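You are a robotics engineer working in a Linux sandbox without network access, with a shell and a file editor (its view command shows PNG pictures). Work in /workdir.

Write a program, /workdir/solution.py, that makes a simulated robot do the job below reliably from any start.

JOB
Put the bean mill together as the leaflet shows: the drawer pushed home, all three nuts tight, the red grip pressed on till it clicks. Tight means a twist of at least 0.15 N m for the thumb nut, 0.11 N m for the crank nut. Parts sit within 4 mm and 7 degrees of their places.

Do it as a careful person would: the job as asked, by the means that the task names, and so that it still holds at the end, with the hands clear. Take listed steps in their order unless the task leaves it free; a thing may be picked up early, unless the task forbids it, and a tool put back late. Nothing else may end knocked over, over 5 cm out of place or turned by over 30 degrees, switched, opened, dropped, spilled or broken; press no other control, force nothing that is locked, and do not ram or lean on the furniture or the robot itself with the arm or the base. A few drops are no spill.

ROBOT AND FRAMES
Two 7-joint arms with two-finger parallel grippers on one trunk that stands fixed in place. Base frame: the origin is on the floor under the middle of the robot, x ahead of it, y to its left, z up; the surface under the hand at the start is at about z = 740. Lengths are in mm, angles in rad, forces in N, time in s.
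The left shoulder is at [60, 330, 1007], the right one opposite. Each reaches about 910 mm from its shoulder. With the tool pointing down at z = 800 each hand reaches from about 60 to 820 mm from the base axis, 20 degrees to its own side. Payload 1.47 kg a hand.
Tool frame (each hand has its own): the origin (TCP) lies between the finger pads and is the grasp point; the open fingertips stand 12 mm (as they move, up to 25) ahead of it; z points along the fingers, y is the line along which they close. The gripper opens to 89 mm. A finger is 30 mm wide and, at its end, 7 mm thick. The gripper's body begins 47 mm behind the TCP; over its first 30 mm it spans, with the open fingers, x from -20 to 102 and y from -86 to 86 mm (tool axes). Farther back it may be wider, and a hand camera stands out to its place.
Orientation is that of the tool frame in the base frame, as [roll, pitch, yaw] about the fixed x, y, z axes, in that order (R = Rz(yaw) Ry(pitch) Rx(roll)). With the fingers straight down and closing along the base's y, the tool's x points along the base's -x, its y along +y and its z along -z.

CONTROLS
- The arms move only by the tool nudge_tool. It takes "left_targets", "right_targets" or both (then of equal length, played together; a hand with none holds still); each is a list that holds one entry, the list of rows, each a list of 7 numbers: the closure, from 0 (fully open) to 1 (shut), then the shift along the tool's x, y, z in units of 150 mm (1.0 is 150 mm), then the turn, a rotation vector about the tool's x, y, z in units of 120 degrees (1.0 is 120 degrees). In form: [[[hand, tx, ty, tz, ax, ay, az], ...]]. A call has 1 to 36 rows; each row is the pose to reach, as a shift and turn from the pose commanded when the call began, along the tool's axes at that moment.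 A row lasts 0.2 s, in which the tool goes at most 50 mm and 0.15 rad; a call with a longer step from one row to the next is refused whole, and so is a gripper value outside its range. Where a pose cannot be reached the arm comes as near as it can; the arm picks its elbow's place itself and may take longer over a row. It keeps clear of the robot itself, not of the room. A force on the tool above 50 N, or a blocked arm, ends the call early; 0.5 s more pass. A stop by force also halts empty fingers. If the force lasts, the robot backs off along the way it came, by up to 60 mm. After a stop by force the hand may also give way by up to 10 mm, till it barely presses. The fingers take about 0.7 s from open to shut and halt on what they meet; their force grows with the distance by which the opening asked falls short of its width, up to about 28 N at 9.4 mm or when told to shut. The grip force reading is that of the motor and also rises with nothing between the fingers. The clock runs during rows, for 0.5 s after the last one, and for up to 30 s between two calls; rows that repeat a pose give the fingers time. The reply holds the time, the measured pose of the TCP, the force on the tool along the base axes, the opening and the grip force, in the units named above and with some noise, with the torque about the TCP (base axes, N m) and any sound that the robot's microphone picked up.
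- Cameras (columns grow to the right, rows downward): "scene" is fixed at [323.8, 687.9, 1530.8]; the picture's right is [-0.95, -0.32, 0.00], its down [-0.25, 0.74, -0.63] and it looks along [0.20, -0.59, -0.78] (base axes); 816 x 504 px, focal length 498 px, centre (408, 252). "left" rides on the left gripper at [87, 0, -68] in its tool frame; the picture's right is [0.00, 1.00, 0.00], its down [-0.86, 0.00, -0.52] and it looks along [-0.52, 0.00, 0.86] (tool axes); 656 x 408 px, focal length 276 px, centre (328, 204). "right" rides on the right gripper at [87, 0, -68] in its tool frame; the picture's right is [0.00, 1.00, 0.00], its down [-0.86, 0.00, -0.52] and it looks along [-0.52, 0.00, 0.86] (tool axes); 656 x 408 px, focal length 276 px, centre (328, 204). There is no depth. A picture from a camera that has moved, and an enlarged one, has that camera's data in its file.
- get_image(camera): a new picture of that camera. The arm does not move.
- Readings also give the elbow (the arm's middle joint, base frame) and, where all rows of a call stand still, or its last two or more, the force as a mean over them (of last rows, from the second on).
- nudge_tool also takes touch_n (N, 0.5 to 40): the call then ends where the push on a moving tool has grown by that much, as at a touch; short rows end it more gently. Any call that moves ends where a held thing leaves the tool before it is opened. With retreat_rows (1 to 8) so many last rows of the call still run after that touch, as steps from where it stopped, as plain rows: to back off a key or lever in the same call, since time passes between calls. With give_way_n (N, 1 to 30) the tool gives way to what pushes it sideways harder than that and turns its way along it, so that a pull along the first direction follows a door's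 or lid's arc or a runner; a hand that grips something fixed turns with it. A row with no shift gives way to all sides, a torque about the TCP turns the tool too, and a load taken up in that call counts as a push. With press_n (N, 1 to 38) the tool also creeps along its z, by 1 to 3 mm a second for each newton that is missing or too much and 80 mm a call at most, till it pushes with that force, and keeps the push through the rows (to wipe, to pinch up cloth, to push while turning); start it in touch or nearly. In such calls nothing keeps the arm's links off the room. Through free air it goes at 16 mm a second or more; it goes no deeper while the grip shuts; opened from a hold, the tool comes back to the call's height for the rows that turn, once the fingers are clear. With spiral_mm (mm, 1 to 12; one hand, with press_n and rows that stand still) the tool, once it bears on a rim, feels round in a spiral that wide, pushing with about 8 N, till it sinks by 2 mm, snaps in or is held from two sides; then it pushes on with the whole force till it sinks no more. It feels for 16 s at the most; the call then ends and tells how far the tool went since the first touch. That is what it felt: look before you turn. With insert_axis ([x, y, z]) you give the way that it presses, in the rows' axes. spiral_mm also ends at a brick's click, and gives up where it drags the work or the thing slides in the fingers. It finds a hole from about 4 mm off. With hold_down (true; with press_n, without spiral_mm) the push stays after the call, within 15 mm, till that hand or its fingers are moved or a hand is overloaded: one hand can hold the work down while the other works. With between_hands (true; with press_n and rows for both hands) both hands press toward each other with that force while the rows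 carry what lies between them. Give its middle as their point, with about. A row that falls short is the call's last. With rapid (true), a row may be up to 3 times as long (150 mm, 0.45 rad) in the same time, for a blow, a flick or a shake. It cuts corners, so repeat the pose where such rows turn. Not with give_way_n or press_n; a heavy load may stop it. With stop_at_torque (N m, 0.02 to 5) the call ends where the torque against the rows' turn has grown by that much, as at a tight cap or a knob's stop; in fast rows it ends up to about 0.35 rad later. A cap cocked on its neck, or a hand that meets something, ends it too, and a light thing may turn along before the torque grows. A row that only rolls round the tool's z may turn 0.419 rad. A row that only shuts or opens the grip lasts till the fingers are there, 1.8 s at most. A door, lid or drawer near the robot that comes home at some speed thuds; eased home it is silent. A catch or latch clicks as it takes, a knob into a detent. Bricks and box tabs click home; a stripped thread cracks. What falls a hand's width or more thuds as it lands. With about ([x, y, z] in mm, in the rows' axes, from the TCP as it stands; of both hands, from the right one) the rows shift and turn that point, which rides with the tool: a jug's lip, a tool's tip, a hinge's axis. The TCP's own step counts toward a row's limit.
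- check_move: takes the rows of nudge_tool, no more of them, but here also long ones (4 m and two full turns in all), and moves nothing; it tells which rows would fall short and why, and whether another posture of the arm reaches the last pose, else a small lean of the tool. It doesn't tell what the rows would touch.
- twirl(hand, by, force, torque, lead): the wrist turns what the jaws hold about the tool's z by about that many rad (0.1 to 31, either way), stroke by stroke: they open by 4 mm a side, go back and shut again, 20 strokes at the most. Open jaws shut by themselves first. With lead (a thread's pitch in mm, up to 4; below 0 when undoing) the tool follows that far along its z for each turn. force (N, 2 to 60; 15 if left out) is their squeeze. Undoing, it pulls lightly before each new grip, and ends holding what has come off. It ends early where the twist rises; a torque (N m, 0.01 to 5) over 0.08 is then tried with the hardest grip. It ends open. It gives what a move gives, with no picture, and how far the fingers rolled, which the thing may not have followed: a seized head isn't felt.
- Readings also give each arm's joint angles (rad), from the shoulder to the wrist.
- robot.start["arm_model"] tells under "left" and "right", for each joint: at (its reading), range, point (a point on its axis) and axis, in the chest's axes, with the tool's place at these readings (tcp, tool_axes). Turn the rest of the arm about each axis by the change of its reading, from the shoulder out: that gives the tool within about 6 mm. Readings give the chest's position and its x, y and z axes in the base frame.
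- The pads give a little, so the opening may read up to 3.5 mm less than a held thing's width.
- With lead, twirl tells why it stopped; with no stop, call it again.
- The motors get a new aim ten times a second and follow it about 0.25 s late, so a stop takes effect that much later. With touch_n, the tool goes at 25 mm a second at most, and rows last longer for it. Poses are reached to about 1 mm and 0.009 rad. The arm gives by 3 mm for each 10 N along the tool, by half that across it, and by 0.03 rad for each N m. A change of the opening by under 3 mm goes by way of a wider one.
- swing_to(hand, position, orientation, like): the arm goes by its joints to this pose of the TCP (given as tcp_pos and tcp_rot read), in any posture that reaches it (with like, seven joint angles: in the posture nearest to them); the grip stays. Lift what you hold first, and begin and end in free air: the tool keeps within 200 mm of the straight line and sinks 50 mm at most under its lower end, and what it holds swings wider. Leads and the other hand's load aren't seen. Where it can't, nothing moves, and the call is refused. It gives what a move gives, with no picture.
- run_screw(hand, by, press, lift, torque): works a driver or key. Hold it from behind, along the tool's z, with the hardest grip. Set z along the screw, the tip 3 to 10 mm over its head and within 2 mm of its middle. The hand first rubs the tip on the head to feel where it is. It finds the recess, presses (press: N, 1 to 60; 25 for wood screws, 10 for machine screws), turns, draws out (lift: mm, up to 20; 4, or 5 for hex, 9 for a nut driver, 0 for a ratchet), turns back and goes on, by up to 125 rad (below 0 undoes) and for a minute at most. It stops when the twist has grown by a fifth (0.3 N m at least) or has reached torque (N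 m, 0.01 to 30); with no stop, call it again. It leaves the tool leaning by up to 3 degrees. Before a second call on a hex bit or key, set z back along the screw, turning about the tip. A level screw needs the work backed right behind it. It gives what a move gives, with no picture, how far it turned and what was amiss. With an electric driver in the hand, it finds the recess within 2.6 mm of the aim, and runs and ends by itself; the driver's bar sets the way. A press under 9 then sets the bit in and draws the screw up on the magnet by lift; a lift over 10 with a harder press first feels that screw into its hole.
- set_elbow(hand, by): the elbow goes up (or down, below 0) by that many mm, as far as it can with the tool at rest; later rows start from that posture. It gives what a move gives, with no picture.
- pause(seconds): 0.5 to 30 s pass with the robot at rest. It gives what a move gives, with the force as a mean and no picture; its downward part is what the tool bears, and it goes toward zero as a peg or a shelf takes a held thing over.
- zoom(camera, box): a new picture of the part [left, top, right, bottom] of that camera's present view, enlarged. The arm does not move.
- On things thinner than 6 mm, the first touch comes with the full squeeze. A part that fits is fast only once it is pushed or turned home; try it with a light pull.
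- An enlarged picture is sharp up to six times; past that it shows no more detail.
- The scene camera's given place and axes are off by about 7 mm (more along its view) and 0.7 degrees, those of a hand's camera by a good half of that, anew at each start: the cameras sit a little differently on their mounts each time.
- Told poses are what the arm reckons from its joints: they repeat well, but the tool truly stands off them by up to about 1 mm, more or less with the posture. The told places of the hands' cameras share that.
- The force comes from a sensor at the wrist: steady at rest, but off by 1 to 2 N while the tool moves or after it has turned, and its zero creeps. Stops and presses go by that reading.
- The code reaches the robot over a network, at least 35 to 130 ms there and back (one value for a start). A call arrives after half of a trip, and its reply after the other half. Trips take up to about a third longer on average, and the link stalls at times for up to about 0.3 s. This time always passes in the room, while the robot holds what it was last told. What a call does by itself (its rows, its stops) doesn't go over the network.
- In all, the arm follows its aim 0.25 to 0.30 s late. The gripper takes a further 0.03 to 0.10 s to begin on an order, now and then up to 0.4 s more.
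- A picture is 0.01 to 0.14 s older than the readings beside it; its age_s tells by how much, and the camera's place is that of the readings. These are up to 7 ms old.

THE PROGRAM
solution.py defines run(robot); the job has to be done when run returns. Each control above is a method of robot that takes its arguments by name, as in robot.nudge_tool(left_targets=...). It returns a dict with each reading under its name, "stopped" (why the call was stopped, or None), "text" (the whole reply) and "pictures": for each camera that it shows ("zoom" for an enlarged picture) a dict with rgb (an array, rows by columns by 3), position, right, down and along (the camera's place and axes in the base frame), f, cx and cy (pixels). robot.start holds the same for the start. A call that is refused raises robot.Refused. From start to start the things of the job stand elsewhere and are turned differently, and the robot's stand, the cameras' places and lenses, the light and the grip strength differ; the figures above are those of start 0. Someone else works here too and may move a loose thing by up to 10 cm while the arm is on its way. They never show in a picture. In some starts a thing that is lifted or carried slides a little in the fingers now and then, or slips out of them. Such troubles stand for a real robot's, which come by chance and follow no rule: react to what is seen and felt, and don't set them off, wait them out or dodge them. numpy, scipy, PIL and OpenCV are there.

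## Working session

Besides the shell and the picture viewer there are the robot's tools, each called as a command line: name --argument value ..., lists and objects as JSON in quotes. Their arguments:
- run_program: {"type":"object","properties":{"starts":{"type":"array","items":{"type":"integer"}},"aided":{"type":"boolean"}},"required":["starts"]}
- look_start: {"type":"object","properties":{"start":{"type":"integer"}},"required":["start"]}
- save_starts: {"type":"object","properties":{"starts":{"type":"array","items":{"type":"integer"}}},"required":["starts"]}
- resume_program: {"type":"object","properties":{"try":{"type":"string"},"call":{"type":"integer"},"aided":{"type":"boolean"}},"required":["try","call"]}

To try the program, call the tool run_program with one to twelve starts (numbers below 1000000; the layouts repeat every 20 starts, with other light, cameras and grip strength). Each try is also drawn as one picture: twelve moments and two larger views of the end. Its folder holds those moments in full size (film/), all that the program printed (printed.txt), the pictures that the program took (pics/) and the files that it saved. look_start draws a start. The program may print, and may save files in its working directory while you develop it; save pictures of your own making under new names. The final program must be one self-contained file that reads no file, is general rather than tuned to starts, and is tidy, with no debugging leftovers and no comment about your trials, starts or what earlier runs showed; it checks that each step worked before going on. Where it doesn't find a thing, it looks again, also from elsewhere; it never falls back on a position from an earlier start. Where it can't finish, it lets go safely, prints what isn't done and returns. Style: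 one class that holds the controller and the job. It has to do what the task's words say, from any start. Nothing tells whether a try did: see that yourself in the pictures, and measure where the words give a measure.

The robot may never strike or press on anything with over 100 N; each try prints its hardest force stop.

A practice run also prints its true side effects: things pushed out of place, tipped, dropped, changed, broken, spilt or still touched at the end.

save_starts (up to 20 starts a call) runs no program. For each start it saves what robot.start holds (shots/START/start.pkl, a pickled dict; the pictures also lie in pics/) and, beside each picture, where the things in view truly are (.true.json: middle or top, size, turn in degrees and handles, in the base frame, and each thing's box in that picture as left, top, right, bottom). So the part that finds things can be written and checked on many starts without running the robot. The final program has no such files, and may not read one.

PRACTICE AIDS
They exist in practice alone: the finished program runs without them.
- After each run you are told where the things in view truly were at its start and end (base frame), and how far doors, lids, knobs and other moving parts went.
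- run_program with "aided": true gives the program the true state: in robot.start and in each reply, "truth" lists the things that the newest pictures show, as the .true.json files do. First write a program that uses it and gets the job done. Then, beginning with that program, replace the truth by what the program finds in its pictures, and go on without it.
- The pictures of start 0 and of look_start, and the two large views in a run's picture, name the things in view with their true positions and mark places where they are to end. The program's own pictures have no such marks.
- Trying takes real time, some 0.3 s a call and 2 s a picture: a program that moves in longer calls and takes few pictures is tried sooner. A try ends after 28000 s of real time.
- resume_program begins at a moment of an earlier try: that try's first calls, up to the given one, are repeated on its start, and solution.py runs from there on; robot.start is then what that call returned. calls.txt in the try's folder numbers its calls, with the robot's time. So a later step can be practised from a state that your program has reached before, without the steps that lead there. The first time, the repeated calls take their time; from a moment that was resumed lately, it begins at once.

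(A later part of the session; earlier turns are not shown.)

```bash
cd /workdir && cat src/a_geom.py src/b_parts.py
```

```text
"""Assembles the bean mill with two arms.

Lengths are in mm and angles in rad. A pose is a 4 x 4 matrix. The parts are found, measured and
checked by fitting the edges of their shapes to pictures from the hand cameras.
"""
from types import SimpleNamespace

import cv2
import numpy as np
from scipy.spatial import cKDTree
from scipy.spatial.transform import Rotation

PI = np.pi
HANDS = ("left", "right")


# ---------------------------------------------------------------------------------------- poses

def at(x=0.0, y=0.0, z=0.0, yaw=0.0):
    """Upright pose at a place."""
    c, s = np.cos(yaw), np.sin(yaw)
    return np.array([[c, -s, 0, x], [s, c, 0, y], [0, 0, 1, z], [0, 0, 0, 1]], float)


def turn(x=0.0, y=0.0, z=0.0):
    """Pure turn by a rotation vector."""
    pose = np.eye(4)
    pose[:3, :3] = Rotation.from_rotvec([x, y, z]).as_matrix()
    return pose


def inverse(pose):
    return np.linalg.inv(pose)


def carry(pose, points):
    """Points given in a pose's frame, in the frame above it."""
    return np.asarray(points, float) @ pose[:3, :3].T + pose[:3, 3]


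def raised(pose, height):
    return at(z=height) @ pose


def nudged(pose, shift, spin=(0, 0, 0)):
    """Pose shifted and turned about its own origin, along the axes of the frame above it."""
    moved = turn(*spin) @ pose
    moved[:3, 3] = pose[:3, 3] + shift
    return moved


def difference(start, end):
    """Shift and rotation vector that lead from one pose to another."""
    return end[:3, 3] - start[:3, 3], Rotation.from_matrix(end[:3, :3] @ start[:3, :3].T).as_rotvec()


def yaw_of(pose):
    return np.arctan2(pose[1, 0], pose[0, 0])


def lean_of(pose):
    return np.arccos(np.clip(pose[2, 2], -1, 1))


def wrapped(angle, period=2 * PI):
    return (angle + period / 2) % period - period / 2


def length(vectors):
    return np.linalg.norm(vectors, axis=-1)


def unit(vectors):
    return vectors / (length(vectors)[..., None] + 1e-12)


DOWN = turn(y=PI)


# --------------------------------------------------------------------------------------- shapes

def box(x0, x1, y0, y1, z0, z1):
    return SimpleNamespace(profile=None, pose=np.eye(4), low=np.minimum([x0, y0, z0], [x1, y1, z1]),
                           high=np.maximum([x0, y0, z0], [x1, y1, z1]))


def lathe(outside, inside=(), pose=np.eye(4), outlined=True):
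    """Solid of revolution. Both profiles list (radius, height) from the bottom up."""
    inside = list(inside) or [(0, outside[0][1]), (0, outside[-1][1])]
    profile = np.array(list(outside) + inside[::-1] + [outside[0]], float)
    return SimpleNamespace(profile=profile, pose=pose, outside=np.array(outside if outlined else [], float))


def arc(radius, z, x=0.0, start=0.0, end=2 * PI, rise=0.0):
    share = np.linspace(0, 1, 181)
    angle = start + share * (end - start)
    return np.c_[x + radius * np.cos(angle), radius * np.sin(angle), z + rise * share]


def rectangle(x0, x1, y0, y1, z, corner=0.5):
    """The four sides of a level rectangle, without its corners."""
    return ([[(x0 + corner, y, z), (x1 - corner, y, z)] for y in (y0, y1)]
            + [[(x, y0 + corner, z), (x, y1 - corner, z)] for x in (x0, x1)])


def square(side, z):
    return rectangle(-side / 2, side / 2, -side / 2, side / 2, z)


def uprights(x0, x1, y0, y1, z0, z1):
    return [[(x, y, z0), (x, y, z1)] for x in (x0, x1) for y in (y0, y1)]


def along_curves(curves, step):
    """Evenly spaced points on polylines, with their tangents."""
    points, tangents = [np.empty((0, 3))], [np.empty((0, 3))]
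    for curve in curves:
        curve = np.asarray(curve, float)
        run = np.r_[0, np.cumsum(length(np.diff(curve, axis=0)))]
        count = max(1, round(run[-1] / step))
        spots = (np.arange(count) + 0.5) * run[-1] / count
        piece = np.searchsorted(run, spots) - 1
        tangents.append(unit(curve[piece + 1] - curve[piece]))
        points.append(curve[piece] + tangents[-1] * (spots - run[piece])[:, None])
    return np.vstack(points), np.vstack(tangents)


def surface(solid, step):
    """Points spread over the surface of a solid."""
    if solid.profile is None:
        ticks = [np.linspace(a, b, int((b - a) / step) + 2) for a, b in zip(solid.low, solid.high)]
        grid = np.stack(np.meshgrid(*ticks), -1).reshape(-1, 3)
        return grid[((grid == solid.low) | (grid == solid.high)).any(1)]
    rings = []
    for a, b in zip(solid.profile, solid.profile[1:]):
        for radius, z in np.linspace(a, b, int(length(b - a) / step) + 1, endpoint=False):
            angle = np.linspace(0, 2 * PI, int(2 * PI * radius / step) + 3, endpoint=False)
            rings.append(np.c_[radius * np.cos(angle), radius * np.sin(angle), np.full(len(angle), z)])
    return carry(solid.pose, np.vstack(rings))


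def shape(solids, edges, step, marks=(), colour=None, symmetry=0.0):
    """A thing's solids and sharp edges. Marks are edges that count threefold.

    The symmetry is the least turn about z that leaves the thing as it is, 0 for a round one.
    """
    plain, marked = along_curves(edges, step), along_curves(marks, step / 3)
    cloud = np.vstack([surface(solid, max(step, 4.0)) for solid in solids])
    middle = (cloud.min(0) + cloud.max(0)) / 2
    return SimpleNamespace(solids=solids, step=step, colour=colour, symmetry=symmetry, cloud=cloud,
                           points=np.vstack([plain[0], marked[0]]), tangents=np.vstack([plain[1], marked[1]]),
                           middle=middle, radius=length(cloud - middle).max(), height=cloud[:, 2].max())


def outline(solid, eye):
    """The lines on a solid of revolution that form its outline as seen from a point."""
    x, y, z = carry(inverse(solid.pose), eye)
    lines = []
    for (r0, z0), (r1, z1) in zip(solid.outside, solid.outside[1:]):
        if z1 - z0 > 2:
            cosine = (r0 + (z - z0) * (r1 - r0) / (z1 - z0)) / (np.hypot(x, y) + 1e-9)
            for side in (-1, 1) if abs(cosine) < 0.95 else ():
                angle = np.arctan2(y, x) + side * np.arccos(cosine)
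                lines.append(carry(solid.pose @ at(yaw=angle), [(r0, 0, z0), (r1, 0, z1)]))
    return lines


def hides(solid, points, eye, slack=0.7):
    """Which points a solid hides from the eye."""
    local = inverse(solid.pose)
    points, eye = carry(local, points), carry(local, eye)
    far, rays = length(eye - points), unit(eye - points) + 1e-9
    if solid.profile is None:
        a, b = (solid.low + 0.05 - points) / rays, (solid.high - 0.05 - points) / rays
        return np.maximum(np.minimum(a, b).max(1), slack) < np.minimum(np.maximum(a, b).min(1), far)
    hidden = np.zeros(len(points), bool)
    for (r0, z0), (r1, z1) in zip(solid.profile, solid.profile[1:]):
        if z0 == z1:
            run = (z0 - points[:, 2]) / rays[:, 2]
            radius = length(points[:, :2] + run[:, None] * rays[:, :2])
            hidden |= (run > slack) & (run < far) & ((radius - r0) * (radius - r1) < 0)
        elif r0 or r1:
            slope = (r1 - r0) / (z1 - z0)
            radius, growth = r0 + slope * (points[:, 2] - z0), slope * rays[:, 2]
            a = (rays[:, :2] ** 2).sum(1) - growth ** 2
            b = (points[:, :2] * rays[:, :2]).sum(1) - radius * growth
            root = b * b - a * ((points[:, :2] ** 2).sum(1) - radius ** 2)
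            for sign in (-1, 1):
                run = (sign * np.sqrt(np.abs(root)) - b) / a
                z = points[:, 2] + run * rays[:, 2]
                hidden |= (root > 0) & (run > slack) & (run < far) & ((z - z0) * (z - z1) < 0)
    return hidden


def in_sight(points, eye, things):
    """Which points none of the (shape, pose) things hides from the eye."""
    seen = np.ones(len(points), bool)
    rays = unit(points - eye)
    for form, pose in things:
        near = seen & (length(np.cross(carry(pose, form.middle) - eye, rays)) < form.radius + 1)
        if near.any():
            local = inverse(pose)
            spots, origin = carry(local, points[near]), carry(local, eye)
            seen[near] = ~np.any([hides(solid, spots, origin) for solid in form.solids], axis=0)
    return seen


def visible_edges(form, pose, eye, others=()):
    """Edge points and tangents of a shape, in its own frame, that can be seen from the eye."""
    local_eye = carry(inverse(pose), eye)
    rims = [line for solid in form.solids if solid.profile is not None for line in outline(solid, local_eye)]
    rim_points, rim_tangents = along_curves(rims, form.step)
    points, tangents = np.vstack([form.points, rim_points]), np.vstack([form.tangents, rim_tangents])
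    seen = length(np.cross(tangents, unit(local_eye - points))) > 0.3
    seen &= in_sight(carry(pose, points), eye, [(form, pose), *others])
    return points[seen], tangents[seen]


# ------------------------------------------------------------------------------------ the parts

POST = 68.0
CRANK_ARM = 78.0
KNOB = at(0, -43, 19) @ turn(x=PI / 2)


def nut_shape(radius, height, colour):
    body = lathe([(9, 0), (9, 5), (radius, 5), (radius, height - 1), (radius - 0.5, height)],
                 [(3.2, 0), (3.2, height - 1), (5.8, height)])
    return shape([body], [arc(radius - 0.5, height), arc(radius, 5), arc(9, 0), arc(5.8, height)], 1.5,
                 [arc(3.2, height - 1)], colour)


SHAPES = {
    "stand": shape(
        [box(-85, 85, -75, 55, 0, 14), box(-80, -29, -45, 45, 14, 50), box(29, 80, -45, 45, 14, 50),
         box(-82, 82, -47, 47, 50, 62), lathe([(33.5, 62), (33.5, 70)], [(29, 62), (29, 70)], outlined=False)]
        + [lathe([(3, 62), (3, 166)], pose=at(x)) for x in (-POST, POST)],
        rectangle(-82, 82, -47, 47, 62) + rectangle(-82, 82, -47, 47, 50) + rectangle(-85, 85, -75, 55, 14)
        + rectangle(-85, 85, -75, 55, 0) + [arc(20, 62), arc(11.5, 62)]
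        + [arc(r, 70, 0, a - 1.25, a + 1.25) for r in (29, 33.5) for a in (0, PI)],
        4.0, [arc(7.5, 62)], "green", 2 * PI),
    "block": shape(
        [box(-26, 74, -30, 30, 0, 24)],
        rectangle(-26, 74, -30, 30, 24) + rectangle(-26, 74, -30, 30, 0) + uprights(-26, 74, -30, 30, 0, 24),
        4.0, [arc(7.5, 24, 50)], "wood", 2 * PI),
    "drawer": shape(
        [box(-28, 28, -43, 43, 0, 2.5), box(-28, -25.4, -43, 43, 0, 32), box(25.4, 28, -43, 43, 0, 32),
         box(-28, 28, -43, -40.4, 0, 32), box(-28, 28, 40.4, 43, 0, 32),
         lathe([(4, 0), (4, 6), (9, 9), (9, 19)], pose=KNOB)],
        rectangle(-28, 28, -43, 43, 32, 4) + rectangle(-25.4, 25.4, -40.4, 40.4, 32, 3)
        + rectangle(-28, 28, -43, 43, 0.5, 4),
        3.0, [carry(KNOB, arc(9, 19))], "cream", 2 * PI),
    "bush": shape(
        [lathe([(6, 0), (7, 1.2), (7, 11), (11, 11), (11, 21)], [(4.3, 0), (4.3, 20), (5.2, 21)])],
        [arc(11, 21), arc(11, 11), arc(7, 1.2)], 1.5, [arc(4.3, 20)], "brass"),
    "ring burr": shape(
        [lathe([(27.8, 0), (27.8, 25), (27, 26)], [(20, 0), (22.4, 26)]),
         box(-6, 6, 27, 33, 0, 7), box(-6, 6, -33, -27, 0, 7)],
        [arc(27.8, 25), arc(22.4, 26), arc(27.8, 0)], 2.5,
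        [[(-6, 28 * s, 7), (-6, 33 * s, 7), (6, 33 * s, 7), (6, 28 * s, 7)] for s in (-1, 1)], "dark", PI),
    "spindle": shape(
        [lathe([(4, 0), (4, 20)]), box(-5, 5, -5, 5, 20, 81), lathe([(4.8, 81), (4.8, 121.5)]),
         box(-3.5, 3.5, -3.5, 3.5, 121.5, 131.5), lathe([(2.9, 131.5), (2.9, 146), (2, 147)])],
        uprights(-5, 5, -5, 5, 20, 81) + uprights(-3.5, 3.5, -3.5, 3.5, 121.5, 131.5), 1.5,
        square(10, 81) + square(10, 20) + square(7, 131.5) + [arc(2, 147)], "steel", PI / 2),
    "cone burr": shape(
        [lathe([(16.8, 0), (11, 18), (11, 28)], [(5.35, 0), (5.35, 28)])],
        [arc(16.8, 0), arc(11, 28)], 1.8, square(10.7, 28), "dark", PI / 2),
    "auger": shape(
        [lathe([(10.3, 0), (10.3, 32)], [(5.35, 0), (5.35, 32)]), lathe([(18.5, 1), (18.5, 8)], outlined=False)],
        [arc(10.3, 31.7), arc(19, 22, 0, PI, -PI, -13)], 1.8, square(10.7, 32), "steel", PI / 2),
    "hopper": shape(
        [lathe([(32, 0), (32, 12), (47, 46), (47, 58)], [(28.5, 0), (28.5, 6), (22, 6), (22, 9), (44, 47), (44, 58)])],
        [arc(47, 58), arc(44, 58), arc(32, 0), arc(22, 7)], 3.5, (), "cream"),
    "bridge": shape(
        [box(-80, 80, -11, 11, 0, 8), lathe([(10.5, 8), (10.5, 30)], [(5.3, 8), (5.3, 29), (6.3, 30)])],
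        rectangle(-80, 80, -11, 11, 8) + rectangle(-80, 80, -11, 11, 0), 3.5,
        [arc(10.5, 30), arc(5.3, 29), arc(3.9, 8, -POST), arc(3.9, 8, POST)], "green", PI),
    "thumb nut": nut_shape(12.7, 15, "brass"),
    "crank": shape(
        [lathe([(11, 0), (11, 12)], [(3.8, 0), (3.8, 12)]), box(9, 84, -7, 7, 0, 6),
         lathe([(3.8, 6), (3.8, 23), (2.8, 24)], pose=at(CRANK_ARM))],
        [arc(11, 12), arc(11, 0), arc(7.5, 6, CRANK_ARM, -PI / 2, PI / 2), arc(2.8, 24, CRANK_ARM)]
        + [[(10, 7 * s, z), (CRANK_ARM, 7.5 * s, z)] for s in (-1, 1) for z in (0, 6)],
        2.0, square(7.6, 12), "steel", 2 * PI),
    "crank nut": nut_shape(11.2, 17, "steel"),
    "grip": shape(
        [lathe([(9.5, 0), (12.2, 16), (12.4, 28), (9, 34)])], [arc(9, 34), arc(9.5, 0), arc(12.4, 28)], 1.5, (), "red"),
}


# ---------------------------------------------------------------------------------- the gripper

FULLY_OPEN = 88.9


def fingertip(opening):
    """How far the fingertips stand ahead of the TCP: the fingers swing on 55 mm links."""
    return np.sqrt(55 ** 2 - (opening / 2 - 8.985) ** 2) - 29.84


def finger_shape(opening):
    """Both fingers, with the edges that the hand's own camera sees against the background."""
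    tip, face = fingertip(opening), opening / 2
    solids, edges = [], []
    for s in (-1, 1):
        solids += [box(-14, 16, s * face, s * (face + 2), tip - 38, tip - 1.6),
                   box(-16, 16, s * (face + 2), s * (face + 6), tip - 39, tip),
                   box(-8, 8, s * (face + 6), s * (face + 13), tip - 45, tip - 8)]
        edges += [[(-14, s * face, tip - 34), (-14, s * face, tip - 6)],
                  [(-10, s * face, tip - 1.6), (12, s * face, tip - 1.6)],
                  [(9, s * (face + 13), tip - 30), (9, s * (face + 13), tip - 14)],
                  [(17, s * (face + 6), tip - 12), (17, s * (face + 6), tip - 4)]]
    return shape(solids, edges, 0.7)


def hand_gap(pose, opening, cloud):
    """Least distance between a hand and a cloud of points, up to 40 mm; at the fingers it counts threefold."""
    tip, face = fingertip(opening), opening / 2
    boxes = np.array([
        (-16, 16, face, face + 6, tip - 39, tip), (-8, 8, face + 6, face + 13, tip - 45, tip - 8),
        (-16, 16, face + 2, face + 17, -47, tip - 38), (-11, 11, face + 10, face + 32, -60, tip - 46),
        (-7, 7, face + 28, 53 + 0.42 * opening, -90, tip - 56), (-24, 29, -1, 53, -80, -47),
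        (-38, 38, -1, 53, -290, -80), (72, 110, -1, 14, -102, -64), (30, 80, -1, 6, -130, -85),
        (-58, -30, -1, 20, -122, -79)], np.float32)
    local = ((cloud - pose[:3, 3]) @ pose[:3, :3]).astype(np.float32)
    local[:, 1] = np.abs(local[:, 1])
    local = local[((local > (-98, -1, -330)) & (local < (150, 130, tip + 40))).all(1), None]
    outside = np.maximum(np.maximum(boxes[:, 0::2] - local, local - boxes[:, 1::2]), 0)
    outside[:, :2] *= 3
    return float(np.sqrt(np.einsum("ijk,ijk->ij", outside, outside).min(initial=1600)))


def hold(width, spot, yaws=np.arange(24) * PI / 12, spare=16.0):
    """How a part is gripped: its width there, the fingertips' spot, the hand's yaws and its spare opening."""
    return SimpleNamespace(width=width, spot=spot, yaws=yaws, opening=width + spare)


HOLDS = {
    "drawer": hold(56, (0, -24, 12), (-PI / 2, PI / 2)),
    "bush": hold(22, (0, 0, 13)),
    "ring burr": hold(55.5, (0, 0, 11)),
    "spindle": hold(9.6, (0, 0, 88), np.arange(8) * PI / 4),
    "cone burr": hold(22, (0, 0, 19)),
    "auger": hold(20.6, (0, 0, 23.5)),
    "hopper": hold(4, (0, 0, 47)),
    "bridge": hold(22, (0, 0, 2), (0, PI)),
    "thumb nut": hold(25, (0, 0, 4)),
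    "crank": hold(14, (30, 0, 1.5), (0, PI)),
    "crank nut": hold(22, (0, 0, 5)),
    "grip": hold(24.8, (0, 0, 12)),
}


def grasps(name, tilt):
    """Tool poses in a part's frame that grip it, tilted about the line along which the fingers close."""
    way = HOLDS[name]
    x, y, z = way.spot
    inset = np.clip(20 * tilt, -7, 7)
    z = max(z, 1.5 + (16 - abs(inset)) * abs(np.sin(tilt)))
    sides = (-45, 45) if name == "hopper" else (0,)
    return np.array([at(x, y, z, yaw) @ at(y=side) @ DOWN @ turn(y=tilt) @ at(inset, 0, -fingertip(way.width))
                     for yaw in way.yaws for side in sides])


def step(name, base, seat, entry):
    """A part, the thing that it goes on, its seat on that, and how far above the seat they first meet."""
    return SimpleNamespace(name=name, base=base, seat=seat, entry=entry)


STEPS = [
    step("drawer", "stand", at(0, -6, 15), 0),
    step("bush", "stand", at(z=50), 12),
    step("ring burr", "stand", at(z=62), 8),
    step("spindle", "stand", at(z=51), 20),
    step("cone burr", "spindle", at(z=20), 127),
    step("auger", "spindle", at(z=48), 99),
    step("hopper", "stand", at(z=82), 117),
    step("bridge", "stand", at(z=140), 59),
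    step("thumb nut", "stand", at(-POST, 0, 149.5), 16.5),
    step("thumb nut", "stand", at(POST, 0, 149.5), 16.5),
    step("crank", "spindle", at(z=121.5), 25.5),
    step("crank nut", "spindle", at(z=133.5), 13.5),
    step("grip", "crank", at(CRANK_ARM, 0, 6), 18),
]
```

```bash
cd /workdir && cat src/c_vision.py src/d_arm.py
```

```text
# ------------------------------------------------------------------------------------- pictures

def make_view(picture, correction=np.eye(4)):
    """A picture with its camera's pose, as brightness and two boosted colour channels."""
    camera = np.eye(4)
    axes = np.stack([picture["right"], picture["down"], picture["along"]], 1)
    camera[:3, :3], camera[:3, 3] = Rotation.from_matrix(axes).as_matrix(), picture["position"]
    logs = np.log(picture["rgb"].astype(np.float32) + 12)
    channels = logs @ np.array([[1 / 3, 1, 0.5], [1 / 3, -1, 0.5], [1 / 3, 0, -1]], np.float32)
    return SimpleNamespace(camera=camera @ correction, f=picture["f"], channels=channels, fields={}, covers=[],
                           centre=np.array([picture["cx"], picture["cy"]]) - 0.5,
                           size=np.array(channels.shape[1::-1]))


def project(view, points):
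    local = (np.asarray(points, float) - view.camera[:3, 3]) @ view.camera[:3, :3]
    return view.centre + view.f * local[..., :2] / np.maximum(local[..., 2:], 1)


def on_level(view, pixels, z):
    """Where the rays through pixels meet a level plane."""
    flat = (np.asarray(pixels, float) - view.centre) / view.f
    rays = np.concatenate([flat, np.ones_like(flat[..., :1])], -1) @ view.camera[:3, :3].T
    return view.camera[:3, 3] + rays * (z - view.camera[2, 3]) / np.minimum(rays[..., 2:], -1e-3)


def in_frame(view, pixels, border=2):
    return ((pixels >= border) & (pixels < view.size - 1 - border)).all(-1)


def pixels_per_mm(view, point):
    return view.f / max((point - view.camera[:3, 3]) @ view.camera[:3, 2], 30)


def sample(image, pixels):
    """Interpolated values of an image at a 2D array of pixels."""
    return cv2.remap(image, pixels.astype(np.float32), None, cv2.INTER_LINEAR)


def edge_field(view, blur=0.0):
    """Thin edges as vectors at twice the angle of their normal; all clear edges count about alike."""
    blur = round(2 * blur) / 2
    if 0 not in view.fields:
        smooth = np.dstack([cv2.GaussianBlur(view.channels[..., :1], (0, 0), 1.0),
                            cv2.GaussianBlur(view.channels[..., 1:], (0, 0), 1.5)])
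        dx, dy = (cv2.Scharr(smooth, -1, i, 1 - i) / 32 for i in (1, 0))
        field = np.dstack([(dx * dx - dy * dy).sum(2), 2 * (dx * dy).sum(2)])
        power = length(field) + 1e-12
        floor = 12 * np.median(power) + 1e-5
        peak = cv2.dilate(power, np.ones((5, 5), np.uint8))
        weight = (power / peak) ** 2 * peak / (peak + floor) * (0.6 + 0.4 * peak / (peak + 1e-3))
        view.fields[0] = (field * (weight / power)[..., None]).astype(np.float32)
    if blur not in view.fields:
        view.fields[blur] = cv2.GaussianBlur(view.fields[0], (0, 0), blur) * float(np.hypot(1, blur / 0.8))
    return view.fields[blur]


def projected_edges(view, pose, points, tangents):
    """Pixels of edge points, their normals, and those normals at twice their angle."""
    pixels = project(view, carry(pose, points))
    tx, ty = unit(project(view, carry(pose, points + 0.1 * tangents)) - pixels).T
    return pixels, np.c_[-ty, tx], np.c_[ty * ty - tx * tx, -2 * tx * ty]


def edge_profiles(view, pose, edges, offsets):
    """Strength of like-directed picture edges at offsets (pixels) across each edge point."""
    pixels, normals, doubled = projected_edges(view, pose, *edges)
    spots = pixels[:, None] + offsets[:, None] * normals[:, None]
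    sideways = normals[:, None, ::-1] * (1.5, -1.5)
    field = sum(sample(edge_field(view), spots + k * sideways) for k in (-1, 0, 1)) / 3
    return np.maximum(2 * (field * doubled[:, None]).sum(2) - length(field), 0), pixels, normals


def sighted(form, pose, views):
    """Each view that shows enough of a shape, with the edges that it shows."""
    result = []
    for view in views:
        others = [cover for cover in view.covers if cover[0] is not form]
        points, tangents = visible_edges(form, pose, view.camera[:3, 3], others)
        inside = in_frame(view, project(view, carry(pose, points)))
        if inside.sum() >= 8:
            result.append((view, (points[inside], tangents[inside])))
    return result


def agreement(form, pose, views, tolerance=0.45):
    """How well the pictures show a shape's edges at a pose, from 0 to 1."""
    strengths = [np.zeros(5)]
    for view, edges in sighted(form, pose, views):
        reach = max(1.0, tolerance * pixels_per_mm(view, carry(pose, form.middle)))
        strengths.append(edge_profiles(view, pose, edges, np.linspace(-reach, reach, 15))[0].max(1))
    return float(np.concatenate(strengths).mean())


def fit(form, guess, views, freedom, reach=2.0):
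    """Draws a shape's edges onto those in the pictures and returns its pose.

    The freedom is the expected error of the guess: three shifts and three turns.
    """
    pose, freedom, moved = guess, np.asarray(freedom, float), np.zeros(6)
    for number, width in enumerate(np.geomspace(reach, 0.25, 9)):
        if number % 4 == 0:
            shown = sighted(form, pose, views)
        system, pull = np.eye(6), -moved
        for view, edges in shown:
            scale = pixels_per_mm(view, carry(pose, form.middle))
            spread = max(width * scale, 1.2)
            offsets = np.linspace(-2.5 * spread, 2.5 * spread, int(6 * spread) | 1)
            strength, pixels, normals = edge_profiles(view, pose, edges, offsets)
            odds = strength ** 2 * np.exp(-0.5 * (offsets / spread) ** 2)
            miss = odds @ offsets / (odds.sum(1) + 1e-9) / scale
            steps = [nudged(pose, step[:3], step[3:]) for step in np.diag(freedom) * 0.01]
            slopes = np.stack([((project(view, carry(step, edges[0])) - pixels) * normals).sum(1)
                               for step in steps], 1) / (0.01 * scale)
            weighted = slopes.T * odds.max(1) / (spread / scale + 0.3) ** 2
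            system, pull = system + weighted @ slopes, pull + weighted @ miss
        change = np.linalg.solve(system, pull)
        moved = moved + change
        pose = nudged(pose, (change * freedom)[:3], (change * freedom)[3:])
    return pose


def search(form, poses, shifts, views, blur, count=1):
    """The best matches among some poses, each tried at many shifts: a list of (score, pose)."""
    scores = np.zeros((len(poses), len(shifts)))
    for row, pose in enumerate(poses):
        middle, total = carry(pose, form.middle), 10
        for view, (points, tangents) in sighted(form, pose, views):
            skip = len(points) // 160 + 1
            pixels, _, doubled = projected_edges(view, pose, points[::skip], tangents[::skip])
            slide = project(view, middle + shifts) - project(view, middle)
            field = edge_field(view, blur * pixels_per_mm(view, middle))
            values = sample(field, slide.astype(np.float32)[:, None] + pixels.astype(np.float32))
            scores[row] += values.reshape(len(shifts), -1) @ doubled.astype(np.float32).ravel()
            total += len(pixels)
        scores[row] /= total
    best, matches = scores.max(0), []
    for _ in range(count):
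        column = best.argmax()
        matches.append((best[column], nudged(poses[scores[:, column].argmax()], shifts[column])))
        best[length(shifts - shifts[column]) < 4 * blur] = -1
    return matches


def disc(radius, step):
    """Level shifts on a grid, out to a radius."""
    ticks = np.arange(-int(radius / step), int(radius / step) + 1) * step
    grid = np.stack(np.meshgrid(ticks, ticks, [0.0]), -1).reshape(-1, 3)
    return grid[length(grid) <= radius]


# ----------------------------------------------------------------------------------- kinematics

def make_arm(model, chest):
    tool = at(*model["tcp"])
    tool[:3, :3] = Rotation.from_matrix(np.transpose(model["tool_axes"])).as_matrix()
    return SimpleNamespace(rest=np.array(model["at"]), limits=np.array(model["range"]), tool=chest @ tool,
                           points=carry(chest, model["point"]), axes=unit(np.array(model["axis"]) @ chest[:3, :3].T))


def forward(arm, joints):
    """Tool poses and Jacobians for rows of joint angles."""
    poses, axes, points = np.tile(np.eye(4), (len(joints), 1, 1)), [], []
    for axis, point, angles in zip(arm.axes, arm.points, (joints - arm.rest).T):
        axes.append(poses[:, :3, :3] @ axis)
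        points.append(poses[:, :3, :3] @ point + poses[:, :3, 3])
        link = np.tile(np.eye(4), (len(joints), 1, 1))
        link[:, :3, :3] = Rotation.from_rotvec(angles[:, None] * axis).as_matrix()
        link[:, :3, 3] = point - link[:, :3, :3] @ point
        poses = poses @ link
    poses, axes, points = poses @ arm.tool, np.stack(axes, 1), np.stack(points, 1)
    return poses, np.concatenate([np.cross(axes, poses[:, None, :3, 3] - points), 200 * axes], 2).swapaxes(1, 2)


def postures(arm, poses):
    """Elbow-up joint angles for tool poses, and the slack (rad) of each: below 0 it is out of reach."""
    poses = np.asarray(poses)
    out = poses[:, :2, 3] - 200 * poses[:, :2, 2] - arm.points[0, :2]
    joints = np.tile([0, 0.2, 0, 1.9, 0, 1.0, 0], (len(poses), 1))
    joints[:, 0] = np.arctan2(out[:, 1], out[:, 0]) * arm.axes[0, 2]
    for _ in range(30):
        now, jacobians = forward(arm, joints)
        slide = poses[:, :3, 3] - now[:, :3, 3]
        error = np.c_[slide, 200 * np.cross(now[:, :3, 2], poses[:, :3, 2])]
        tipping = np.eye(3) - now[:, :3, 2, None] * now[:, None, :3, 2]
        jacobians[:, 3:] = tipping @ jacobians[:, 3:]
        jacobians[:, :, 2] = 0
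        flipped = jacobians.swapaxes(1, 2)
        step = np.linalg.solve(flipped @ jacobians + 200 * np.eye(7), flipped @ error[..., None])[..., 0]
        joints += step / np.maximum(1, np.abs(step).max(1, keepdims=True) / 0.4)
    roll = np.arctan2((poses[:, :3, 0] * now[:, :3, 1]).sum(1), (poses[:, :3, 0] * now[:, :3, 0]).sum(1))
    swivel = 0.9 * np.clip(joints[:, 1] - 0.15, -0.6, 0.25)
    joints[:, 6] = wrapped(joints[:, 6] + roll * np.sign(arm.axes[6] @ arm.tool[:3, 2]) + swivel)
    spare = np.minimum(joints - arm.limits[:, 0] - (0.2, 0.2, 0, 0.75, 0.2, 0.2, 0.45),
                       arm.limits[:, 1] - joints - (0.2, 0.2, 0, 0.15, 0.2, 0.2, 0.45))
    return joints, np.where(length(error) < 3, spare.min(1), -1.0)
```

```bash
cd /workdir && cat src/e_ctl.py src/g_handle.py
```

```text
# ------------------------------------------------------------------------------- the controller

class BeanMill:
    """Controls the robot through the job.

    A step that goes wrong raises RuntimeError; the step is then begun again from a fresh look.
    """

    def __init__(self, robot):
        start = robot.start
        chest = at(*start["chest position"])
        chest[:3, :3] = np.transpose(start["chest axes"])
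        self.robot = robot
        self.state = dict(start)
        self.arms = {hand: make_arm(start["arm_model"][hand], chest) for hand in HANDS}
        self.lenses = {hand: make_view(start["pictures"][hand]) for hand in HANDS}
        self.told_mount = {hand: inverse(self.tool(hand)) @ self.lenses[hand].camera for hand in HANDS}
        self.correction = {hand: np.eye(4) for hand in HANDS}
        self.asked = {hand: FULLY_OPEN for hand in HANDS}
        self.held = {hand: None for hand in HANDS}
        self.things = []
        self.table = 740.0

    # ---------------------------------------------------------------------- readings and moves

    def call(self, control, **arguments):
        try:
            reply = getattr(self.robot, control)(**arguments)
        except self.robot.Refused as refusal:
            raise RuntimeError(f"{control} was refused: {refusal}") from None
        self.state.update(reply)
        for hand, load in self.held.items():
            if load:
                load.pose = self.tool(hand) @ load.grasp
        return reply

    def tool(self, hand):
        pose = at(*self.state[f"{hand}_tcp_pos"])
        pose[:3, :3] = Rotation.from_euler("xyz", self.state[f"{hand}_tcp_rot"]).as_matrix()
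        return pose

    def width(self, hand):
        return self.state[f"{hand}_gripper_width"]

    def force(self, hand):
        return np.array(self.state[f"{hand}_wrist_force"])

    def slack(self, hand, poses):
        return postures(self.arms[hand], poses)[1]

    def play(self, hand, poses, **options):
        """One call that takes the tool through poses, a row for each."""
        now = inverse(self.tool(hand))
        closure = float(np.clip(1 - self.asked[hand] / FULLY_OPEN, 0, 1))
        rows = []
        for pose in poses:
            shift, spin = difference(np.eye(4), now @ pose)
            rows.append([closure, *(shift / 150).tolist(), *(spin / np.radians(120)).tolist()])
        return self.call("nudge_tool", **{f"{hand}_targets": [rows]}, **options)

    def follow(self, hand, corners, step=40.0, **options):
        """Moves through poses in straight pieces, in as few calls as fit; ends at the first stop."""
        rows, last = [], self.tool(hand)
        for corner in corners:
            shift, spin = difference(last, corner)
            count = int(max(length(shift) / step, length(spin) / 0.13)) + 1
            rows += [nudged(last, shift * k / count, spin * k / count) for k in range(1, count + 1)]
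            last = corner
        while True:
            turned = np.array([length(difference(self.tool(hand), row)[1]) for row in rows[:36]])
            count = np.argmax(np.r_[turned, PI] > 2.4)
            reply = self.play(hand, rows[:count], **options)
            rows = rows[count:]
            if not rows or reply["stopped"] or "out of reach" in reply["text"]:
                return reply

    def shift(self, hand, vector, step=40.0, **options):
        return self.follow(hand, [nudged(self.tool(hand), vector)], step, **options)

    def open_to(self, hand, opening, rows=1):
        self.asked[hand] = opening
        return self.play(hand, [self.tool(hand)] * rows)

    def settle(self, hand, goal, spot=(0, 0, 0)):
        """Corrects the tool's pose until a spot that rides on it is where the goal puts it."""
        for _ in range(4):
            now = self.tool(hand)
            miss = carry(goal, spot) - carry(now, spot)
            if length(miss[:2]) < 0.35 and abs(miss[2]) < 0.7:
                return
            self.play(hand, [nudged(now, miss * 0.8)] * 2)

    def cloud(self, without=()):
        """Points on everything that stands on the table."""
        standing = [thing for thing in self.things
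                    if all(thing is not other for other in (*without, *self.held.values()))]
        return np.vstack([np.zeros((1, 3))] + [carry(thing.pose, thing.shape.cloud) for thing in standing])

    def crossing(self, hand, start, goal):
        """Level way between two tool poses, round the shoulder and within the wrist's range."""
        shoulder = self.arms[hand].points[0, :2]
        nearest = min(280, length(start[:2, 3] - shoulder), length(goal[:2, 3] - shoulder))
        x, y, z, w = Rotation.from_matrix(goal[:3, :3] @ start[:3, :3].T).as_quat()
        short, ways = wrapped(2 * np.arctan2(z, w)), []
        for swing in (short, short - np.copysign(2 * PI, short)):
            shift, tipping = difference(start, nudged(goal, 0, (0, 0, -swing)))
            count = int(max(length(shift) / 30, (abs(swing) + length(tipping)) / 0.125)) + 1
            way = [nudged(nudged(start, shift * s, tipping * s), 0, (0, 0, swing * s))
                   for s in np.linspace(0, 1, count + 1)]
            for pose in way:
                out = pose[:2, 3] - shoulder
                pose[:2, 3] = shoulder + out * max(1, nearest / length(out))
            ways.append((np.abs(np.diff(postures(self.arms[hand], way)[0][:, 6])).max() > 3, len(way), way))
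        return min(ways, key=lambda entry: entry[:2])[2]

    def travel(self, hand, goal):
        """Goes up as far as needed, across, and down to a pose."""
        start, load, cloud = self.tool(hand), self.held[hand], self.cloud()
        tree, top = cKDTree(cloud), max(start[2, 3], goal[2, 3])
        way = self.crossing(hand, raised(start, top - start[2, 3]), raised(goal, top - goal[2, 3]))

        def gap(pose):
            own = hand_gap(pose, self.width(hand), cloud)
            if load is None:
                return own
            return min(own, tree.query(carry(pose @ load.grasp, load.shape.cloud), distance_upper_bound=40)[0].min())

        lift = 0
        for pose in way:
            while gap(raised(pose, lift)) < 16:
                lift += 8
        reply = self.follow(hand, [raised(pose, lift) for pose in way] + [goal], 32 if load else 45)
        if reply["stopped"] or length(self.tool(hand)[:3, 3] - goal[:3, 3]) > 5:
            raise RuntimeError(f"the {hand} hand did not get where it was sent")

    # --------------------------------------------------------------------------------- looking

    def camera_at(self, hand, tool):
        """The whole view that a hand's camera has from a tool pose, without a picture."""
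        lens = self.lenses[hand]
        return SimpleNamespace(camera=tool @ self.told_mount[hand] @ self.correction[hand], f=lens.f,
                               centre=lens.centre, size=lens.size)

    def look(self, hand, points=None, margin=10.0):
        """Takes a picture, enlarged to some points and a margin round them."""
        if points is None:
            picture = self.call("get_image", camera=hand)["pictures"][hand]
        else:
            whole = self.camera_at(hand, self.tool(hand))
            pixels = np.clip(project(whole, points), 0, whole.size)
            extent = np.ptp(pixels, axis=0) + 2 * margin * pixels_per_mm(whole, np.mean(points, axis=0))
            half = whole.size / 2 * np.clip((extent / whole.size).max(), 1 / 6, 1)
            middle = np.clip((pixels.min(0) + pixels.max(0)) / 2, half, whole.size - half)
            picture = self.call("zoom", camera=hand, box=np.r_[middle - half, middle + half].tolist())
            picture = picture["pictures"]["zoom"]
        view = make_view(picture, self.correction[hand])
        view.tool = self.tool(hand)
        view.covers = [(finger_shape(self.width(hand)), view.tool)]
        view.covers += [(thing.shape, thing.pose) for thing in self.things]
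        return view

    def calibrate(self, hand):
        """Finds how a camera truly sits on its mount, from where it sees the open fingers."""
        tool, fingers = self.tool(hand), finger_shape(self.width(hand))
        views = [self.look(hand, half, 12) for half in np.array_split(carry(tool, fingers.points), 2)]
        for view in views:
            view.covers = []
        camera = views[0].camera
        depths = [nudged(tool, camera[:3, 2] * depth) for depth in range(-16, 17)]
        _, seen = search(fingers, depths, disc(14, 0.5) @ camera[:3, :3].T, views, 0.5)[0]
        seen = fit(fingers, seen, views, (5, 5, 5, 0.01, 0.01, 0.01), 1.0)
        if agreement(fingers, seen, views, 0.1) < 0.3:
            return False
        self.correction[hand] = self.correction[hand] @ inverse(camera) @ tool @ inverse(seen) @ camera
        return True

    def rest_pose(self, hand):
        shoulder = self.arms[hand].points[0]
        side = np.sign(shoulder[1])
        return at(shoulder[0] + 290, shoulder[1] + 110 * side, self.table + 340, PI) @ DOWN

    def unfold(self):
        """Moves both hands aside and up, into the elbow-up posture that all planning assumes."""
        for hand in HANDS:
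            self.shift(hand, self.rest_pose(hand)[:3, 3] - self.tool(hand)[:3, 3])
        for hand in HANDS:
            self.swing(hand, self.rest_pose(hand))

    def swing(self, hand, goal):
        self.call("swing_to", hand=hand, position=goal[:3, 3].tolist(),
                  orientation=Rotation.from_matrix(goal[:3, :3]).as_euler("xyz").tolist(),
                  like=postures(self.arms[hand], [goal])[0][0].tolist())

    # -------------------------------------------------------------------------------- planning

    def thing(self, name):
        return next(thing for thing in self.things if thing.name == name)

    def effort(self, hand, poses, opening, cloud, rise):
        """How awkward it is to come down on each of an array of tool poses; infinite where it can't be done."""
        flat = poses.reshape(-1, 4, 4)
        _, first, back = np.unique(flat.round(2) + 0, axis=0, return_index=True, return_inverse=True)
        distinct = flat[first]
        joints, slack = postures(self.arms[hand], np.concatenate([distinct, raised(distinct, rise)]))
        slack, roll = slack.reshape(2, -1).min(0), np.abs(joints[:len(distinct), 6])
        across = -np.sign(self.arms[hand].points[0, 1]) * distinct[:, 1, 3]
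        cost = 3 * np.maximum(0.25 - slack, 0) + 0.15 * roll + np.maximum(across, 0) / 300
        for number, pose in enumerate(distinct):
            gap = hand_gap(pose, opening, cloud) if slack[number] > 0 and across[number] < 260 else 0
            cost[number] += 12 / gap if gap > 3 else np.inf
        return cost[back.ravel()].reshape(poses.shape[:-2])

    def plan(self, part, seats, rise, tilts=(0.0,)):
        """The easiest way to take a part to one of some poses, or None: its cost, hand, grasp and seat's number."""
        way, cloud, best = HOLDS[part.name], self.cloud([part]), None
        for tilt in tilts:
            options = grasps(part.name, tilt)
            for hand in HANDS:
                taking = self.effort(hand, part.pose @ options, way.opening, cloud, 100)
                if np.isfinite(taking).any():
                    cost = taking + self.effort(hand, np.array(seats)[:, None] @ options, way.width + 8, cloud, rise)
                    seat, grasp = np.unravel_index(cost.argmin(), cost.shape)
                    total = cost.min() + 4 * abs(tilt - tilts[0])
                    if total < (best.cost if best else np.inf):
                        best = SimpleNamespace(cost=total, hand=hand, grasp=options[grasp], seat=seat)
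        return best

    # -------------------------------------------------------------------------------- handling

    def make_room_for(self, hand):
        other = HANDS[hand == "left"]
        if length(self.tool(other)[:3, 3] - self.rest_pose(other)[:3, 3]) > 20:
            self.travel(other, self.rest_pose(other))

    def refit(self, thing, views, freedom, radius=0.0, turns=(0.0,), least=0.25):
        """Measures a thing anew near where it is thought to be; tells whether it is there."""
        pose = thing.pose
        if radius:
            guesses = [pose @ at(yaw=angle) for angle in turns]
            pose = search(thing.shape, guesses, disc(radius, 0.6), views, 0.5)[0][1]
        pose = fit(thing.shape, pose, views, freedom, 1.0)
        if agreement(thing.shape, pose, views) < least:
            return False
        thing.pose = pose
        return True

    def pick_up(self, hand, part, grasp):
        way = HOLDS[part.name]
        clear = part.shape.height - way.spot[2] + 6
        self.make_room_for(hand)
        self.asked[hand] = way.opening
        self.travel(hand, raised(part.pose @ grasp, clear + 25))
        view = self.look(hand, carry(part.pose, part.shape.cloud))
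        turning = 0.1 if part.shape.symmetry else 0
        if not self.refit(part, [view], (3, 3, 0, 0, 0, turning), 8, np.linspace(-turning, turning, 7)):
            raise RuntimeError(f"the {part.name} is not where it was")
        goal = part.pose @ grasp
        self.follow(hand, [raised(goal, clear)])
        if self.follow(hand, [raised(goal, 1)], 5, touch_n=6)["stopped"]:
            raise RuntimeError(f"the fingers met something on the way to the {part.name}")
        self.settle(hand, goal)
        self.open_to(hand, 0, 2)
        if abs(self.width(hand) + 1 - way.width) > 3.5:
            raise RuntimeError(f"the fingers did not close on the {part.name}")
        part.grasp = inverse(self.tool(hand)) @ part.pose
        part.grasp[1, 3] = inverse(grasp)[1, 3]
        self.held[hand] = part
        self.look_at_load(hand)
        self.shift(hand, (0, 0, 30), 8)

    def look_at_load(self, hand, also=np.empty((0, 3))):
        """Measures how the held part sits in the fingers."""
        part = self.held[hand]
        view = self.look(hand, np.vstack([carry(part.pose, part.shape.cloud), also]), 6)
        turning = 0.05 if part.shape.symmetry else 0
        if not self.refit(part, [view], (1, 1, 0.5, 0.01, 0.01, turning), 3):
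            raise RuntimeError(f"the {part.name} is not seen in the fingers")
        part.grasp = inverse(view.tool) @ part.pose
        return view

    def let_go(self, hand):
        part, self.held[hand] = self.held[hand], None
        self.open_to(hand, HOLDS[part.name].width + 9, 2)

    def carry_to(self, hand, pose, step=40.0, **options):
        """Moves the held part straight to a pose."""
        return self.follow(hand, [pose @ inverse(self.held[hand].grasp)], step, **options)

    def hover(self, hand, pose):
        """Brings the held part exactly to a pose."""
        grasp = self.held[hand].grasp
        self.carry_to(hand, pose)
        self.settle(hand, pose @ inverse(grasp), grasp[:3, 3])
```

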